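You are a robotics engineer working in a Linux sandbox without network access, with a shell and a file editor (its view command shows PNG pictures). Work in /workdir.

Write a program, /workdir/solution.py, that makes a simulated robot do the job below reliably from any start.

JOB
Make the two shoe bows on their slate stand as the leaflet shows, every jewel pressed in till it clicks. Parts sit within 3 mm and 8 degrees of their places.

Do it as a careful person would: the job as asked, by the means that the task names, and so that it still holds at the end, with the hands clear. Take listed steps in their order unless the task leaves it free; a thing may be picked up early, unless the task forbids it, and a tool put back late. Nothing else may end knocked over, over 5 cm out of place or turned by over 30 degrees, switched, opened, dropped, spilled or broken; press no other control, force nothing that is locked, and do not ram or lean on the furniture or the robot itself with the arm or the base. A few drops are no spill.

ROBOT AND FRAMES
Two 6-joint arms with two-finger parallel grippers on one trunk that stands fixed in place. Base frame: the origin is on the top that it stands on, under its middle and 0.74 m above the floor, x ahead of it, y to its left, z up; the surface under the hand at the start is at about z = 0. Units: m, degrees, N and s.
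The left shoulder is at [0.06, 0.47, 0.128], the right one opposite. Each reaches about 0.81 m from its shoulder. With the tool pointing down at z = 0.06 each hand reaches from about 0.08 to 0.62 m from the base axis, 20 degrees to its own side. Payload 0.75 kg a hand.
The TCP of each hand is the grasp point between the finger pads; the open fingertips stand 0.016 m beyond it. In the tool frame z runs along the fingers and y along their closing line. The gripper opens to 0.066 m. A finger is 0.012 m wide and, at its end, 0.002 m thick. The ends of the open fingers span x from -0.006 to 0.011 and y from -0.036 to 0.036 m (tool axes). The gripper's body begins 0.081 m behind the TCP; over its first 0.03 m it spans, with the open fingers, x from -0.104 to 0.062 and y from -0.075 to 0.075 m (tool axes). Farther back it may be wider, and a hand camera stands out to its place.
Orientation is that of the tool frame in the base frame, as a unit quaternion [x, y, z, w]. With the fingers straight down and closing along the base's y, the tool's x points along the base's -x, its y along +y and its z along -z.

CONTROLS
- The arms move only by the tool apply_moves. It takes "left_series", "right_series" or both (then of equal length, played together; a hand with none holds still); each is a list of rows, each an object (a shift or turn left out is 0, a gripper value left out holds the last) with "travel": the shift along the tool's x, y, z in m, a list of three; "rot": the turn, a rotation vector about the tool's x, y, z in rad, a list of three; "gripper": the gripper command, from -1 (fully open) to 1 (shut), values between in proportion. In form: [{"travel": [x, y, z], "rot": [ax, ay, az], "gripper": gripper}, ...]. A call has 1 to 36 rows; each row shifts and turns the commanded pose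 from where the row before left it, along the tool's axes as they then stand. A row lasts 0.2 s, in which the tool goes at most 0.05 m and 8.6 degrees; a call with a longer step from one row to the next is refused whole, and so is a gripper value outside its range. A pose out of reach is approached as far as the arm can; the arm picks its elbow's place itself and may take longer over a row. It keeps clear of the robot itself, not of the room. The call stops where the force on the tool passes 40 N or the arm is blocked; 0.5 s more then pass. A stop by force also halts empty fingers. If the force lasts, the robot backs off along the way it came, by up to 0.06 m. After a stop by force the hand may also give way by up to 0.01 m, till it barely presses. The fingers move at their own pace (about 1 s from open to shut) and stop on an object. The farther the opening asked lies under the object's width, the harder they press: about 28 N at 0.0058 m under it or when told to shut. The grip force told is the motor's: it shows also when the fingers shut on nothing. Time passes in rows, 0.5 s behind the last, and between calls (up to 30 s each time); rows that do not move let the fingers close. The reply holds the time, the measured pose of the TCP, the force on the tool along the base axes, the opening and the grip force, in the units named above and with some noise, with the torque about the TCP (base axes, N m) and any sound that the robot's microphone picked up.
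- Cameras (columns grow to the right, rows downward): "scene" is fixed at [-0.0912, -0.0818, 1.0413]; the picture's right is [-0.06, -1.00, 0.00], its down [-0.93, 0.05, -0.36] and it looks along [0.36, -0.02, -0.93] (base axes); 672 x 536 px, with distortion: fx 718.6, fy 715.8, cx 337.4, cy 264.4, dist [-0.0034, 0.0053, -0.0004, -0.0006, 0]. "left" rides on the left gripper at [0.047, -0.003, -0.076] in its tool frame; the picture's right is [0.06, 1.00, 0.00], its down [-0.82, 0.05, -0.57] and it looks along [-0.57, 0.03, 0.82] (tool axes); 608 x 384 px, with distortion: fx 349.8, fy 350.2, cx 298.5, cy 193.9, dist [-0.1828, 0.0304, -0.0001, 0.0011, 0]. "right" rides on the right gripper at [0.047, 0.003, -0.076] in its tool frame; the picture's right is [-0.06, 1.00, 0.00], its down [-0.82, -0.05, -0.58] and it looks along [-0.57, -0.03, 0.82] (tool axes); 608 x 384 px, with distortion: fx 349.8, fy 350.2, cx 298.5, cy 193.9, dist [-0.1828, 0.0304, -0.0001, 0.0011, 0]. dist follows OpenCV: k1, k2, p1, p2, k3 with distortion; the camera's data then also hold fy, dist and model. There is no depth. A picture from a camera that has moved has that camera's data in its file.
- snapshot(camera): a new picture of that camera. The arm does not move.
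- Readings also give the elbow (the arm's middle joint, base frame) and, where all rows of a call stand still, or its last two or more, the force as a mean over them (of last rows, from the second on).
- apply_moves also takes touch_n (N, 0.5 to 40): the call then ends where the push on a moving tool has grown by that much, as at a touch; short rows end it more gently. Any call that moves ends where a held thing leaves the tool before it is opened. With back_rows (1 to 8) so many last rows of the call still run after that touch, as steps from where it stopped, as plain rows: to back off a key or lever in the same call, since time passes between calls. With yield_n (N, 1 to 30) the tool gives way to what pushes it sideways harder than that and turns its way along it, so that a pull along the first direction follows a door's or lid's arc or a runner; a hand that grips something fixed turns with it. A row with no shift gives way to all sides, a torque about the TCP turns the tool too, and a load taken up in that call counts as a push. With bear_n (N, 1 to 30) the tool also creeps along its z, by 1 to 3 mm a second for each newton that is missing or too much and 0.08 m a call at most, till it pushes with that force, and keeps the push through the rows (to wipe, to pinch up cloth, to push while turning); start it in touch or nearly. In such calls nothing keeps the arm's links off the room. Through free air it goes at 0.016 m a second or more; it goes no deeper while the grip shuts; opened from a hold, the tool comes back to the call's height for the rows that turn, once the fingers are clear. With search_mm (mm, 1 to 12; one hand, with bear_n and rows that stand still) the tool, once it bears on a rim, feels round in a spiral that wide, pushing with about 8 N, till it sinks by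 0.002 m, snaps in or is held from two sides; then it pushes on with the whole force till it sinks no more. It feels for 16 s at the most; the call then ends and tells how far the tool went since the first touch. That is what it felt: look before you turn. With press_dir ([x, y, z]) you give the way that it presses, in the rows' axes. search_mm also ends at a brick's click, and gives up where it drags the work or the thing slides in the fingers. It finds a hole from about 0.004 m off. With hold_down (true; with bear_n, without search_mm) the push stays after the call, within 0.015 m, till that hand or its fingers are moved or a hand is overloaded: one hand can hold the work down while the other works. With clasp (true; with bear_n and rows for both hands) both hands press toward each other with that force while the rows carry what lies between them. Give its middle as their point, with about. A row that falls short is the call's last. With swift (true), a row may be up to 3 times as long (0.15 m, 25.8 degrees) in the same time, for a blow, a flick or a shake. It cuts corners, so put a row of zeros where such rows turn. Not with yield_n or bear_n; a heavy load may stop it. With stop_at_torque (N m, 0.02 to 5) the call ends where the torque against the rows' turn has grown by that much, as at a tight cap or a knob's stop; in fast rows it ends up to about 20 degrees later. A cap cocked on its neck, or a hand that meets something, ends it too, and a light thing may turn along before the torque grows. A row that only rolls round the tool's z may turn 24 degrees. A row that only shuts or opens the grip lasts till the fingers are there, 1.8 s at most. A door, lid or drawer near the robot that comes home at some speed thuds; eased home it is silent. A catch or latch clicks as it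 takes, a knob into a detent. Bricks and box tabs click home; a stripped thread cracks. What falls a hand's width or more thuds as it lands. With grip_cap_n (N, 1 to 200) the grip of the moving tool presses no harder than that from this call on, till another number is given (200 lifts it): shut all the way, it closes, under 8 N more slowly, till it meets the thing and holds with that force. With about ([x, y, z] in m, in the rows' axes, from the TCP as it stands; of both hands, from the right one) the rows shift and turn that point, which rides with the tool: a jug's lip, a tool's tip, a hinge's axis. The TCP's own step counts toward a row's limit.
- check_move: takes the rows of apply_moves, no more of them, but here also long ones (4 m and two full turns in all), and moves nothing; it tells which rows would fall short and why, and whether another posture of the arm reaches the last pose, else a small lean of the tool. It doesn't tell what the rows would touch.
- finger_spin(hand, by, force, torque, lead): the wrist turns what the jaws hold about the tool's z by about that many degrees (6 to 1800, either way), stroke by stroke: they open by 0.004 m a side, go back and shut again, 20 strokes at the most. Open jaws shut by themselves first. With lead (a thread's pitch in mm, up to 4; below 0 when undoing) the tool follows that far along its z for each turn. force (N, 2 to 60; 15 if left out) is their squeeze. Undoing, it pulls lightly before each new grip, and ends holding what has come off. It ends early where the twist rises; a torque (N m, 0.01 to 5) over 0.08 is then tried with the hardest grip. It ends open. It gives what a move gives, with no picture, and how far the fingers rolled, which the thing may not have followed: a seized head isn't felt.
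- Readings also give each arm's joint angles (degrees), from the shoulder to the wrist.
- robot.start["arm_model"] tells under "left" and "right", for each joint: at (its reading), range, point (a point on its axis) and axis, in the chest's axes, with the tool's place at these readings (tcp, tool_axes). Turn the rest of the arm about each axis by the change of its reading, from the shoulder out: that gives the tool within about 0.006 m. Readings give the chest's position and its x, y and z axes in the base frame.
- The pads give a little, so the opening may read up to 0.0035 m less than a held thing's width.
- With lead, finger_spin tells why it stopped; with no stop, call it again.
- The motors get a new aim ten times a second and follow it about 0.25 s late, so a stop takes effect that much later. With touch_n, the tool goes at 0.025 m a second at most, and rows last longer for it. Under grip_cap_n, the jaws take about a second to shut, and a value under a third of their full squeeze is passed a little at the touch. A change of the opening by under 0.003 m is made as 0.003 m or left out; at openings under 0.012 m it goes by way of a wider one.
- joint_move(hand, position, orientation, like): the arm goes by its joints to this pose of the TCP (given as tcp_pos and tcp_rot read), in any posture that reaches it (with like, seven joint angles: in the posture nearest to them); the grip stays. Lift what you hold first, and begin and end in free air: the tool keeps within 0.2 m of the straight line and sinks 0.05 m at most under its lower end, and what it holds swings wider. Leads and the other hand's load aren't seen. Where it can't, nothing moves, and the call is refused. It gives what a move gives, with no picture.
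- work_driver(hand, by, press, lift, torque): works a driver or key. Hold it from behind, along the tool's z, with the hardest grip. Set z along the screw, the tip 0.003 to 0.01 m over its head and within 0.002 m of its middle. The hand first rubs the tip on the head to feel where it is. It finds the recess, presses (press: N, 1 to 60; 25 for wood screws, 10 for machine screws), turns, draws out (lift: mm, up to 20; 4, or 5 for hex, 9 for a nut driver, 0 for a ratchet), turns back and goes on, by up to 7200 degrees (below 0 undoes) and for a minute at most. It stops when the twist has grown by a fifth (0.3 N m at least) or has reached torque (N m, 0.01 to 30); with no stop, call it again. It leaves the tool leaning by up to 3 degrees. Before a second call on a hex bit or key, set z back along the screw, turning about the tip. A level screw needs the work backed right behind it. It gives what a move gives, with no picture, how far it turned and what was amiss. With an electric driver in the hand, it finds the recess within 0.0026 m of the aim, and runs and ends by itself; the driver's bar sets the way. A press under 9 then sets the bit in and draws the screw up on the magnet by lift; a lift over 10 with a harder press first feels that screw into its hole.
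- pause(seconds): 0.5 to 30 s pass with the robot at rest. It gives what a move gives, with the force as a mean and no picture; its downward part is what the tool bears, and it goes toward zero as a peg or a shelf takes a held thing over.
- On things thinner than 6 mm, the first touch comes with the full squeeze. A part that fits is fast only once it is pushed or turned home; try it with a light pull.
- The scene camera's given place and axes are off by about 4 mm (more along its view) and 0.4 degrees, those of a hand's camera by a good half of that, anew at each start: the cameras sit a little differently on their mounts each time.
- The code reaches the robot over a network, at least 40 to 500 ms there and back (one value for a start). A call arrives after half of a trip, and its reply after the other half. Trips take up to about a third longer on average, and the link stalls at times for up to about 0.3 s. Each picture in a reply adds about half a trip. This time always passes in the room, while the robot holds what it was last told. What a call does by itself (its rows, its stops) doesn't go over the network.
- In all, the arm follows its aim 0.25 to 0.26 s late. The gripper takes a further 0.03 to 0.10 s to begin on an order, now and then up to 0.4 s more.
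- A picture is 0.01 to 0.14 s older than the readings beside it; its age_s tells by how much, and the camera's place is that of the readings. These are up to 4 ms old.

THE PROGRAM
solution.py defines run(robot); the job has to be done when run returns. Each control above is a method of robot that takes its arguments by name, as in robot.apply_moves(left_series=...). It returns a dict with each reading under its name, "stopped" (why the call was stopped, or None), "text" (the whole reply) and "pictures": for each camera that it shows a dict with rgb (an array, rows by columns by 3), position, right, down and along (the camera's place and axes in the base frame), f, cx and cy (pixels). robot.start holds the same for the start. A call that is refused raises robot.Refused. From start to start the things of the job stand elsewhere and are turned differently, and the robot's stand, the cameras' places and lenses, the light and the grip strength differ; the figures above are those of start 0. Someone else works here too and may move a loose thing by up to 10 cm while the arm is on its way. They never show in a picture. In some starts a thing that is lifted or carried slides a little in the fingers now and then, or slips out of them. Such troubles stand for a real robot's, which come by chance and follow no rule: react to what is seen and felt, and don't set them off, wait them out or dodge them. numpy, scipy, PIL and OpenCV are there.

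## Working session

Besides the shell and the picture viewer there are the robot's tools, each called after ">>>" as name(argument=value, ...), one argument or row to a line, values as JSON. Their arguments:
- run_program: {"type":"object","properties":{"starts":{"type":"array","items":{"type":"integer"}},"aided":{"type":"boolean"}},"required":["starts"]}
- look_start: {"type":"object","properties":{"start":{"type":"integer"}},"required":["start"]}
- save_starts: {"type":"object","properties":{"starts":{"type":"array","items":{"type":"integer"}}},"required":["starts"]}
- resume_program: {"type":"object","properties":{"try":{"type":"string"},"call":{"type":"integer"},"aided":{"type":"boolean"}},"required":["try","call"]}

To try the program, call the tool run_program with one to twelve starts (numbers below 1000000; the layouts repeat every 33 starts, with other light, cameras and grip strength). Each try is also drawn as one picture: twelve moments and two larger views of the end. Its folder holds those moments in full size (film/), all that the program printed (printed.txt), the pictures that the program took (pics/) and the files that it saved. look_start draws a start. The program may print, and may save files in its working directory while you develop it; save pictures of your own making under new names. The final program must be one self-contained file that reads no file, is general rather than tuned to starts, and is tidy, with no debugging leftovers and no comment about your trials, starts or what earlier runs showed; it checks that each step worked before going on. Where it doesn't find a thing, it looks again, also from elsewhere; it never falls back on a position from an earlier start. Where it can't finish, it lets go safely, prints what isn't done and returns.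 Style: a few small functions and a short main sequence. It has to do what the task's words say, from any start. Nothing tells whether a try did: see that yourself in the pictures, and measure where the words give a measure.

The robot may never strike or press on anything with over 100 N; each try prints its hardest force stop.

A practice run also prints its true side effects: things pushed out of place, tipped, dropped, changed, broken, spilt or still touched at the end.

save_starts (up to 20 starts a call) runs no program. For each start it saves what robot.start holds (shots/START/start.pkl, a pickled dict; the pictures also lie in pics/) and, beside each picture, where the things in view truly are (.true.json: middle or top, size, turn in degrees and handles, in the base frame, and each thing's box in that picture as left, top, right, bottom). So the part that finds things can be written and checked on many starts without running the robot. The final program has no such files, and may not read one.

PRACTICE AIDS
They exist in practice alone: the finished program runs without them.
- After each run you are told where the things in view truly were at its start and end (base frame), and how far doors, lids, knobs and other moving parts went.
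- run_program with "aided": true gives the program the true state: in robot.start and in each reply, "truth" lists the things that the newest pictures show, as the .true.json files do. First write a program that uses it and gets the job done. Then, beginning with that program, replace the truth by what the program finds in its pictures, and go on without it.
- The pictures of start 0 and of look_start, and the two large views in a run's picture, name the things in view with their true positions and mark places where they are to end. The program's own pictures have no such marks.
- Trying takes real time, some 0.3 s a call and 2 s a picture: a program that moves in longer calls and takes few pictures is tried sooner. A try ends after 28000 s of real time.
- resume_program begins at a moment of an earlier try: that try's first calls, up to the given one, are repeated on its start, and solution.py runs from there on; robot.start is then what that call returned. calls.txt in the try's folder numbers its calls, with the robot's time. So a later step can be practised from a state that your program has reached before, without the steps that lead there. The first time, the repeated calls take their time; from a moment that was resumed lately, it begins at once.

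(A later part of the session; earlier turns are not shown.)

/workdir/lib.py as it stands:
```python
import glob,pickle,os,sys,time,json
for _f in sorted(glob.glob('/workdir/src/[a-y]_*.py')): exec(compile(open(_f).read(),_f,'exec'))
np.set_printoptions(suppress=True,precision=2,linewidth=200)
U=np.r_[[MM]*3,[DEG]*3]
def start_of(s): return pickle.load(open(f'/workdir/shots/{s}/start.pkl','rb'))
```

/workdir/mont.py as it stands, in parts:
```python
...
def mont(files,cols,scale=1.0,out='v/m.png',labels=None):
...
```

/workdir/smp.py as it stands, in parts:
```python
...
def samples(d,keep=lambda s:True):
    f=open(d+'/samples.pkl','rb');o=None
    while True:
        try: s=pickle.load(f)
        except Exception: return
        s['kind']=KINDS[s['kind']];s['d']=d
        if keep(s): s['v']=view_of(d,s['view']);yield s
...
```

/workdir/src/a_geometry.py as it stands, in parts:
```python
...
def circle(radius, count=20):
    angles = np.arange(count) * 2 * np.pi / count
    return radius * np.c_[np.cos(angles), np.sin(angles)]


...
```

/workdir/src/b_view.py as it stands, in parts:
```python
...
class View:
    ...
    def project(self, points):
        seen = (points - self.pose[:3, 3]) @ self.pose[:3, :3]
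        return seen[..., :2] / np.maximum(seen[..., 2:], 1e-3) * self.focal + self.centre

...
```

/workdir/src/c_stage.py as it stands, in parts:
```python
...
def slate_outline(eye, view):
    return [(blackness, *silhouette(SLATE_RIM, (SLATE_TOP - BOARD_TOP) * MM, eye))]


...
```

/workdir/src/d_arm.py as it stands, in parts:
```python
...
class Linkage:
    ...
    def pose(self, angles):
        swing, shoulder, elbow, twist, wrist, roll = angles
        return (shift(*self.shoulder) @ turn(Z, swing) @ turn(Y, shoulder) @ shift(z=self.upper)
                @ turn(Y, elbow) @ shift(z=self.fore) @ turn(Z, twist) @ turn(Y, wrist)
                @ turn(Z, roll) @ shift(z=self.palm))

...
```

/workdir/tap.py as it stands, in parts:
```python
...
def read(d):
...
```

```bash
cd /workdir; cat > /tmp/x.py <<'E'
import sys;sys.path.insert(0,'/workdir')
from tap import *
st,L=read('runs/015_start0')
for n in (131,192,193,194,196):
    name,kw,r=L[n-1];print(n,name,r.get('stopped'),[k for k in r if k not in('truth',)] if n==193 else '',r['text'][:900])
st,L=read('runs/015_start9')
for n in (66,136):
    name,kw,r=L[n-1];print(n,name,r.get('stopped'),r['text'][:500])
E
python3 /tmp/x.py; sed -n '/^1[89][0-9] /p' runs/015_start0/log.txt | tail -32
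```

```text
131 apply_moves None  time_s: 233.7
left_tcp_pos: [0.1227, 0.0264, 0.3058]
left_tcp_rot: [-0.188, 0.98, 0.044, -0.041]
left_ft_force: [-0.9, 5.5, -3.4]
left_wrist_torque: [-0.03, -0.03, 0.04]
left_width: 0.0659
left_grasp_force: 0.1
left_joint angles: [79.8, 30.7, 0.0, 29.7, 5.8, 124.4, 104.6]
left_elbow: [0.0958, 0.2692, 0.3561]
left hand out of reach, approached as far as the arm can: row 7 (row 7: joint 5 at its end (1 is at the shoulder); short by 0.005 m and 0.0 degrees)
right_tcp_pos: [0.2462, -0.3781, 0.2161]
right_tcp_rot: [0.031, 0.999, -0.02, -0.007]
right_ft_force: [0.8, -0.5, 0.7]
right_wrist_torque: [0.04, -0.01, 0.0]
right_width: 0.0659
right_grasp_force: 0.1
right_joint angles: [27.7, -27.6, 0.0, 118.7, -1.5, 90.7, 31.2]
right_elbow: [-0.0161, -0.51, 0.4219]
left joints allow a turn about the tool's z of: [280.0, -70.0]
chest position: [-0.0, -0.0, 0.1282]
chest axes: [[1.0, 0.0, 0.0], [0.0, 1.
192 snapshot None  taken
193 apply_moves stopped in row 5 (right hand): the held thing left the tool; the commanded pose is now the measured one ['stopped', 'text', 'time_s', 'left_tcp_pos', 'left_tcp_rot', 'left_ft_force', 'left_wrist_torque', 'left_width', 'left_grasp_force', 'left_joint angles', 'left_elbow', 'right_tcp_pos', 'right_tcp_rot', 'right_ft_force', 'right_wrist_torque', 'right_width', 'right_grasp_force', 'right_joint angles', 'right_elbow', "right joints allow a turn about the tool's z of", 'chest position', 'chest axes', 'stopped in row 5 (right hand)', 'pictures'] time_s: 315.4
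left_tcp_pos: [0.1078, 0.0252, 0.3107]
left_tcp_rot: [-0.199, 0.978, 0.044, -0.035]
left_ft_force: [-0.4, 0.2, -0.6]
left_wrist_torque: [0.0, 0.02, 0.0]
left_width: 0.0659
left_grasp_force: 0.0
left_joint angles: [81.9, 31.9, 0.0, 26.4, 5.4, 126.4, 107.8]
left_elbow: [0.0889, 0.2629, 0.351]
right_tcp_pos: [0.2783, -0.1956, 0.0903]
right_tcp_rot: [-0.176, 0.964, -0.077, -0.185]
right_ft_force: [1.1, 0.6, 1.7]
right_wrist_torque: [-0.02, 0.12, -0.02]
right_width: 0.0
right_grasp_force: 21.5
right_joint angles: [48.1, 18.4, 0.0, 95.2, 6.0, 88.9, 26.0]
right_elbow: [0.161, -0.357, 0.3939]
right joints allow a turn about the tool's z of: [150.0, -200.0]
chest position: [-0.0, -0.0, 0.1282]
chest axes: [[1.0, 0.0, 0.0], [0.0, 1.0, 0.0], [0.0, 0.0, 1.0]]
stopped in row 5 (right hand): the held thing left the tool; the commanded pose is now the measured one
194 apply_moves None  time_s: 316.7
left_tcp_pos: [0.1078, 0.0252, 0.3107]
left_tcp_rot: [-0.199, 0.978, 0.044, -0.035]
left_ft_force: [-0.2, 0.2, 0.3]
left_mean force: [-0.11, 0.29, -0.26]
left_wrist_torque: [-0.02, -0.01, 0.02]
left_width: 0.0659
left_grasp_force: 0.1
left_joint angles: [81.9, 31.9, 0.0, 26.4, 5.4, 126.4, 107.8]
left_elbow: [0.0889, 0.2629, 0.351]
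right_tcp_pos: [0.2783, -0.1956, 0.0903]
right_tcp_rot: [-0.176, 0.964, -0.076, -0.185]
right_ft_force: [1.0, 0.1, 0.1]
right_mean force: [0.23, 0.17, 0.12]
right_wrist_torque: [-0.04, -0.01, 0.01]
right_width: 0.0301
right_grasp_force: 0.0
right_joint angles: [48.1, 18.4, 0.0, 95.2, 6.0, 88.9, 26.0]
right_elbow: [0.161, -0.357, 0.3939]
right joints allow a turn about the tool's z of: [150.0, -200.0]
chest position: [-0.0, -0.0, 0.1282]
chest axes: [[1.0, 0.0, 0.0], [0.0, 1.0, 0.0], [0.0, 0.0, 1.0]]
196 apply_moves None  time_s: 319.9
left_tcp_pos: [0.1078, 0.0252, 0.3106]
left_tcp_rot: [-0.199, 0.978, 0.044, -0.035]
left_ft_force: [-0.2, -0.8, -0.4]
left_wrist_torque: [0.0, 0.01, 0.05]
left_width: 0.0659
left_grasp_force: 0.1
left_joint angles: [81.9, 31.9, 0.0, 26.4, 5.4, 126.4, 107.8]
left_elbow: [0.0889, 0.2629, 0.351]
right_tcp_pos: [0.383, -0.1504, 0.1993]
right_tcp_rot: [0.198, 0.976, -0.017, -0.087]
right_ft_force: [-2.5, -1.4, -1.3]
right_wrist_torque: [-0.03, 0.05, 0.0]
right_width: 0.0659
right_grasp_force: 0.0
right_joint angles: [41.7, 25.0, 0.0, 60.9, 7.0, 101.6, 65.6]
right_elbow: [0.1951, -0.35, 0.3751]
right joints allow a turn about the tool's z of: [110.0, -240.0]
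chest position: [-0.0, -0.0, 0.1282]
chest axes: [[1.0, 0.0, 0.0], [0.0, 1.0, 0.0], [0.0, 0.0, 1.0]]
66 apply_moves None time_s: 111.3
left_tcp_pos: [0.3414, 0.1127, 0.2851]
left_tcp_rot: [0.087, 0.991, 0.008, -0.097]
left_ft_force: [-4.6, 5.9, -4.6]
left_wrist_torque: [-0.06, -0.08, 0.01]
left_width: 0.0655
left_grasp_force: 0.1
left_joint angles: [48.7, 34.4, 0.0, 28.0, 8.7, 126.1, 43.3]
left_elbow: [0.2041, 0.306, 0.3419]
left hand out of reach, approached as far as the arm can: row 25 (row 25: joint 5 at its end (1 is at the shoulder); short by 0.008 m and 4.0 degrees)
right_tcp_pos: [0.2535, -0.3995, 0.2157]

136 apply_moves None time_s: 189.2
left_tcp_pos: [0.4386, 0.1818, 0.1046]
left_tcp_rot: [-0.203, 0.977, 0.025, 0.061]
left_ft_force: [-0.5, -0.4, -2.5]
left_wrist_torque: [-0.04, -0.15, 0.01]
left_width: 0.0655
left_grasp_force: 0.0
left_joint angles: [40.3, 24.2, 0.0, 80.1, -7.5, 73.7, 65.7]
left_elbow: [0.195, 0.355, 0.377]
right_tcp_pos: [0.2543, -0.3996, 0.2136]
right_tcp_rot: [0.002, 1.0, 0.022, 0.009]
right_ft_force: [0.9, 0.6, 0.0]
right_wrist_torque: [-0.03, -0.01, -0.03]
right_width: 0.066
right_grasp_force
180       sink 10.6 [ -15.06 -103.45   45.09] F [-0.8  0.9  4.9] snaps 0
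181       pic 62
181     follow tail True sh0.77/54 d [ 1.    0.38  7.54  3.69 -8.71  0.29] [18.9 -83.9 47.6 y-89.4 t9.0] T[ -5 -85  47] y-89 t11
181     place [17.5 -90.0 21.3 y-90.0 t0.0] sh0.97/33 MISS [ 1.4   6.13 26.33]
181   enter False
183       swoop [ 0.46  0.14  1.04  0.2   0.02 -0.21] el95
184       pic 63
184     follow tail True sh0.75/52 d [-0.11 -0.63  0.16  0.01  0.19 -0.75] [18.2 -91.0 51.5 y-90.9 t0.4] T[ -5 -92  55] y-90 t3
184     place [17.5 -90.5 21.2 y-90.0 t0.0] sh0.95/37 MISS [ 0.74 -0.52 30.26]
185       swoop [-0.19  0.75 -0.98  0.07  0.08 -0.03] el95
186       swoop [-0.17 -0.41  0.48 -0.11 -0.18  0.  ] el95
187       pic 64
187     follow tail True sh0.63/45 d [ 0.02  0.22  0.03  0.13 -0.21  0.21] [17.7 -90.9 50.6 y-89.6 t0.4] T[ -5 -92  54] y-89 t3
187     place [17.5 -90.5 21.1 y-90.0 t0.0] sh0.95/35 MISS [ 0.19 -0.41 29.53]
188       sink 11.5 [ -15.54 -110.13   43.22] F [0.2 0.  4.5] snaps 0
189       pic 65
189     follow tail True sh0.76/52 d [ 0.36  0.19  7.    3.42 -8.27  0.2 ] [18.5 -90.6 47.1 y-89.2 t9.4] T[ -5 -92  47] y-89 t12
189     place [17.6 -90.1 21.1 y-90.0 t0.0] sh0.97/33 MISS [ 0.87 -0.46 26.01]
189   enter False
191       swoop [0.12 0.49 0.18 0.25 0.05 0.16] el88
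192       pic 66
192     follow tail True sh0.82/56 d [ 0.6  -0.02  0.92  1.27 -2.22 -0.46] [18.7 -89.7 51.2 y-90.2 t2.7] T[ -5 -91  53] y-90 t4
192     place [17.6 -90.3 21.2 y-89.9 t0.0] sh0.88/37 MISS [ 1.14  0.63 30.04]
193 TROUBLE the right arm was stopped: stopped in row 5 (right hand): the held thing left the tool; the commanded pose is now the measured one
194       grip 30.0 -> 30.1 [ -18.24 -110.6    75.26] F [1.  0.1 0.1]
197       pic 67
199       pic 68
```

```bash
cd /workdir; sed -n '/^1[3-7][0-9] /p' runs/015_start0/log.txt | grep -v swoop | head -60; cat mont.py smp.py vis.py; ls runs/015_start0/pics | head -3
```

```text
132       pic 40
134       pic 41
136       pic 42
138       pic 43
140       pic 44
142       pic 45
144       pic 46
146       pic 47
148       pic 48
151       pic 49
153       pic 50
155       pic 51
157       pic 52
159       pic 53
161       pic 54
163       pic 55
165       pic 56
167       pic 57
167 STOCK 3s missing [] 
167 MOVE tail [5.0 -239.3 8.9 y-32.2 t1.6] right final [17.8 -83.0 21.4 y-89.9 t0.0] lean 2 -> 0 grip [ 19.7 -32.7   4. ] 0.1s
169       pic 58
169     follow tail True sh0.64/75 d [ 0.51  0.35  2.2  -0.28 -0.2  -0.61] [5.5 -239.0 11.1 y-32.8 t1.8] T[  -8 -259   15] y-32 t0
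170       grip 36.0 -> 35.8 [   4.57 -274.23   40.93] F [ 0.  -0.5  1.3]
172       sink 13.7 [   5.15 -277.17   17.08] F [0.7 0.3 2.4] snaps 0
173       grip 0.0 -> 22.1 [   4.84 -277.18   15.76] F [-0.3  0.8  3.6]
173   picked; tips in part [ 19.69 -32.67   4.29]
175       pic 59
175     follow tail True sh0.81/61 d [ 0.29 -0.18 -1.07  0.92 -0.62 -0.44] [20.1 -83.7 61.9 y-90.5 t1.1] T[ -3 -85  66] y-90 t1
175     place [17.4 -84.5 21.2 y-90.0 t0.0] sh0.70/26 MISS [ 2.74  0.77 40.68]
177       pic 60
177     follow tail True sh0.74/55 d [-0.48 -0.28  0.63  0.02  0.6   0.03] [17.2 -85.5 50.9 y-89.8 t0.6] T[ -5 -87  55] y-89 t1
177     place [17.4 -84.6 21.2 y-90.0 t0.0] sh0.76/28 MISS [-0.22 -0.84 29.74]
179       pic 61
179     follow tail True sh0.74/55 d [ 0.05  0.08  0.03 -0.49  0.45  0.15] [17.6 -85.5 49.8 y-90.0 t0.8] T[ -5 -86  53] y-90 t0
179     place [17.4 -85.3 21.3 y-90.0 t0.0] sh0.75/27 MISS [ 0.16 -0.28 28.56]
import sys,cv2,numpy as np
def mont(files,cols,scale=1.0,out='v/m.png',labels=None):
    ims=[cv2.imread(f) if isinstance(f,str) else f for f in files]
    ims=[cv2.resize(i,None,fx=scale,fy=scale,interpolation=cv2.INTER_AREA if scale<1 else cv2.INTER_CUBIC) for i in ims]
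    h=max(i.shape[0] for i in ims);w=max(i.shape[1] for i in ims)
    rows=(len(ims)+cols-1)//cols
    M=np.zeros((rows*h,cols*w,3),np.uint8)
    for k,i in enumerate(ims):
        r,c=divmod(k,cols);M[r*h:r*h+i.shape[0],c*w:c*w+i.shape[1]]=i
        lab=labels[k] if labels else (files[k].split('/')[-1] if isinstance(files[k],str) else str(k))
        cv2.putText(M,lab,(c*w+3,r*h+14),0,0.45,(255,0,255),1)
    cv2.imwrite(out,M)
if __name__=='__main__':
    mont(sys.argv[4:],int(sys.argv[2]),float(sys.argv[3]),sys.argv[1])
from lib import *
from vis import draw
from mont import mont
WORD={TAIL:'tail',RED:'glitter',BLUE:'glitter',KNOT:'knot',GREEN:'round',YELLOW:'round'}
def view_of(d,r):
    fs=sorted([f for f in glob.glob(d+'/pics/*.png') if not os.path.basename(f).startswith('000_')],key=lambda f:int(os.path.basename(f).split('_')[0]))
    v=View(dict(r['meta'],rgb=cv2.imread(fs[r['pic']-1])[...,::-1].copy()),r['width']);v.pose,v.tips,v.tint=r['pose'],r['tips'],r['tint']
    v.free=np.unpackbits(r['free'])[:760*460].reshape(460,760);return v
def samples(d,keep=lambda s:True):
    f=open(d+'/samples.pkl','rb');o=None
    while True:
        try: s=pickle.load(f)
        except Exception: return
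        s['kind']=KINDS[s['kind']];s['d']=d
        if keep(s): s['v']=view_of(d,s['view']);yield s
def true_of(s,spot):
    if s['o'] is None: return None
    T=[t for t in s['truth'] or [] if WORD[s['kind']] in t['name']]
    if not T: return None
    t=min(T,key=lambda t:length(t['centre']-s['o']-spot));return dict(t,centre=t['centre']-s['o'])
def centre(kind,pose): return carry(pose,np.array([0,-.0235,.0046]) if kind is TAIL else Z*(.006 if isinstance(kind,Plate) else .008))
from lib import *
def draw(v,kind,pose,im=None,half=45,col=(255,0,255),z=3):
    c=v.project(carry(pose,kind.middle))
    if isinstance(kind,Jewel):
        eye=unit(carry(inverse(pose),v.pose[:3,3])-kind.middle);a,b=(s@eye>0 for s in kind.sides);P=kind.points[(a!=b)|(kind.sharp&a)]
    else: P=np.vstack([o[1] for o in kind.outline(carry(inverse(pose),v.pose[:3,3]),v)])
    M=np.array([[z,0,(half-c[0])*z],[0,z,(half-c[1])*z]],float)
    im=cv2.warpAffine(v.rgb[...,::-1],M,(int(2*half*z),int(2*half*z)),flags=cv2.INTER_CUBIC)
    for p in v.project(carry(pose,P)): cv2.circle(im,tuple(np.int32((M[:,:2]@p+M[:,2]).clip(-99,9999)*4)),4,col,-1,cv2.LINE_AA,2)
    return im
000_left.json
000_left.png
000_right.json
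```

```bash
cd /workdir; cat > /tmp/x.py <<'E'
import sys;sys.path.insert(0,'/workdir')
from smp import *
ims=[]
for s in samples('runs/015_start0',lambda s:s['view']['pic'] in(24,59,61,62)):
    v=s['v'];im=v.rgb[...,::-1].copy()
    eye=v.pose[:3,3]
    for P,c in [(slate_outline(eye,v)[0][1],(255,0,255))]+[(p,(0,255,0)) for p in PEGS+POSTS]:
        for p in v.project(P): cv2.circle(im,tuple(np.int32(p.clip(-99,9999))),1,c,-1)
    ims.append(im)
mont(ims,2,1.0,'v/m.png')
E
python3 /tmp/x.py
```

```text
(no output)
```

View /workdir/v/m.png

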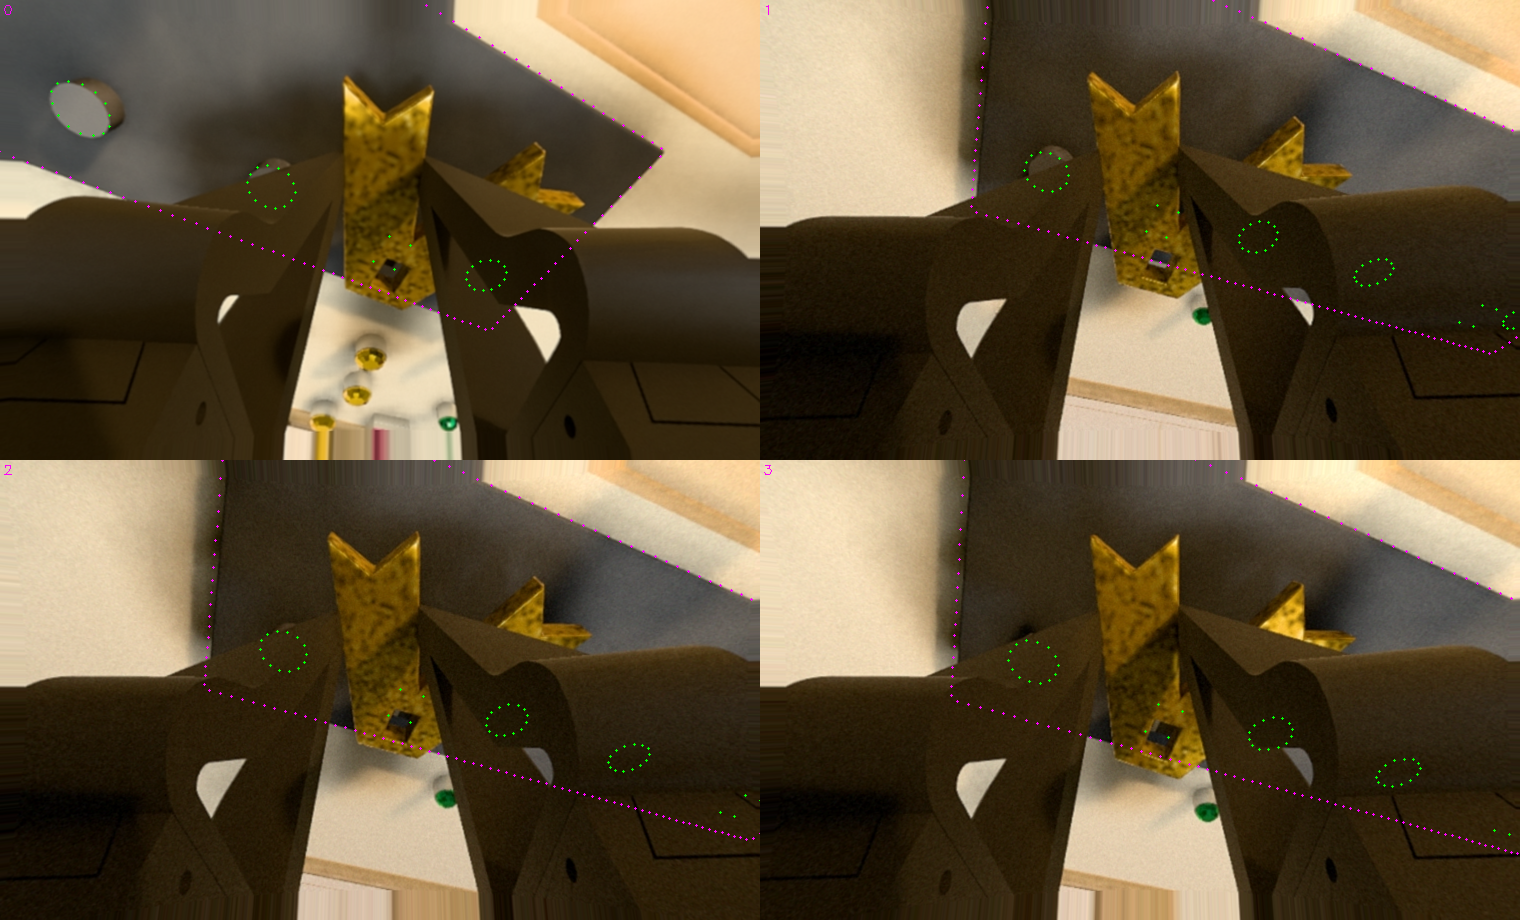

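```bash
cd /workdir; cat > /tmp/x.py <<'E'
import sys;sys.path.insert(0,'/workdir')
from smp import *
ims=[]
for s in samples('runs/015_start0',lambda s:s['view']['pic'] in(59,62)):
    v=s['v'];im=v.rgb[...,::-1].copy()
    c=(np.clip(im[20:230,170:330]/255.*1.6,0,1)**.7*255).astype(np.uint8)
    ims.append(cv2.resize(c,None,fx=3.5,fy=3.5,interpolation=cv2.INTER_CUBIC))
    for r in(60,120,160): print(im[r-2:r+3,190:240].mean((0,2)).round().astype(int))
mont(ims,2,1.0,'v/m.png')
E
python3 /tmp/x.py
```

```text
[146 144 144 144 141 138 135 132 129 126 120 112 103  94  84  76  72  71  69  67  65  63  61  57  53  51  51  48  43  36  34  32  30  30  30  28  27  25  24  24  30  36  38  37  36  37  35  37  39
  38]
[140 140 137 134 132 130 129 123 113 104  97  86  80  78  76  72  69  66  66  66  66  65  62  60  57  56  56  50  45  41  39  35  29  23  29  35  40  41  39  38  38  37  37  36  41  42  41  39  38
  38]
[163 162 157 152 149 146 138 126 117 108 101  95  87  80  74  68  64  63  61  59  57  55  53  50  48  50  53  50  45  30  27  33  36  37  38  37  35  35  37  37  37  36  35  35  36  37  38  37  38
  38]
[87 84 82 80 77 76 72 69 67 63 58 56 54 52 50 49 40 29 29 34 37 38 40 39 36 35 37 38 37 37 36 37 38 38 37 38 39 38 37 39 39 39 39 37 36 40 41 40 39 38]
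[72 72 70 70 68 65 64 62 61 60 56 57 53 33 24 31 36 39 37 38 40 39 36 35 37 38 37 35 37 39 39 37 36 36 37 38 37 36 38 40 39 37 39 40 39 38 37 36 38 38]
[54 51 49 47 45 43 42 40 40 35 27 27 34 39 42 41 40 41 43 42 43 44 43 42 42 42 42 42 43 43 43 45 45 43 41 41 42 41 39 37 39 41 41 40 37 37 36 38 40 39]
```

View /workdir/v/m.png

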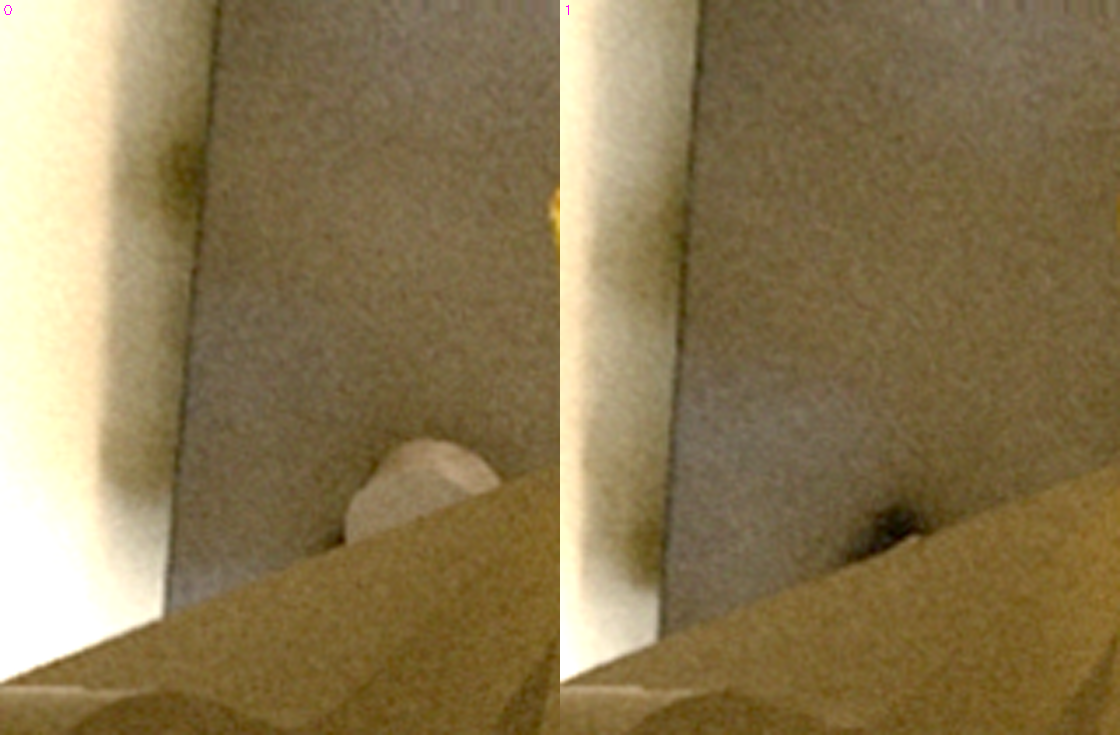

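```bash
cd /workdir; cat ds.py t_s.py; ls ds | head -50; ls runs | tr '\n' ' '
```

```text
"""Offline data set: calibrated views + truth in the slate frame."""
from lib import *
from tap import *
def build(d):
    st,L=read(d);tags,sy,T=pickle.load(open(d+'/extra.pkl','rb'));n=int(d.split('start')[-1])
    B={s:Body(st,s) for s in('right','left')};W={'right':[],'left':[]};last=st;items=[];k=0;TT=list(T)
    for name,kw,r in L:
        if name!='snapshot': last=r;continue
        s=kw['camera'];p=r['pictures'][s];v=View(withrgb(p),last[s+'_width']);b=B[s];tag=tags[k];k+=1
        F=np.eye(4)
        if tag=='first':
            if s=='left': b.foot=B['right'].foot
            b.place(v);sc,F=seek_slate(v)
            if s=='right': b.foot=shift(*-F[:3,3]);F=b.foot@F
        if tag!='odd': b.learn(v,F);W[s].append(v)
        items.append((s,p,v,tag,r.get('truth')))
    for s in B: B[s].fit_mount(W[s]);B[s].adjust()
    sl=[t for t in T if 'slate' in t['name']][0]['centre'];o=np.array([sl[0],sl[1],0])
    cv=lambda t:dict(t,centre=np.subtract(t['centre'],o))
    out=dict(B=B,items=[(s,p,v.width,tag,[cv(t) for t in tr or []]) for s,p,v,tag,tr in items],T=[cv(t) for t in T],sy=sl[1],d=d)
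    for b in B.values(): b.__class__.__module__='lib'
    pickle.dump(out,open(f'ds/{n}.pkl','wb'))
def load(n):
    D=pickle.load(open(f'/workdir/ds/{n}.pkl','rb'));D['V']=[]
    for s,p,w,tag,tr in D['items']:
        v=D['B'][s].place(View(withrgb(p),w));v.tag=tag;v.side=s;v.truth=tr;D['V'].append(v)
    return D
ALL=sorted(int(os.path.basename(f)[:-4]) for f in glob.glob('/workdir/ds/*.pkl'))
if __name__=='__main__':
    for d in sorted(glob.glob('runs/01[34]_start*')): build(d)
from smp import *
for d in sys.argv[1:]:
    for s in samples(d,lambda s:isinstance(s['kind'],Plate)):
        k=s['kind'];t=true_of(s,centre(k,s['guess']))
        if t is None: continue
        o=[]
        for sc in(1,30):
            f=Fit(k.outline,[s['v']],s['guess'],s['args'][0]*sc,(18,10,5,3),*s['args'][1:])
            o.append('%s t%.1f/%d sh%.2f'%(((centre(k,f.pose)-t['centre'])/MM).round(1),tilt(f.pose),t['tilt'],f.share))
        print(d[-8:],s['n'],s['caller'],((centre(k,s['guess'])-t['centre'])/MM).round(1),'|',*o)
10.pkl
14.pkl
15.pkl
18.pkl
20.pkl
22.pkl
23.pkl
26.pkl
27.pkl
28.pkl
3.pkl
4.pkl
6.pkl
7.pkl
8.pkl
002_start1 004_start0 005_start0 006_start0 006_start1 006_start6 007_start0 007_start1 008_start0 009_start0 009_start6 010_start0 011_start0 012_start5 012_start9 013_start14 013_start22 013_start3 014_start10 014_start15 014_start18 014_start20 014_start23 014_start26 014_start27 014_start28 014_start4 014_start6 014_start7 014_start8 015_start0 015_start1 015_start9 016_start0 016_start1 016_start2 
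```

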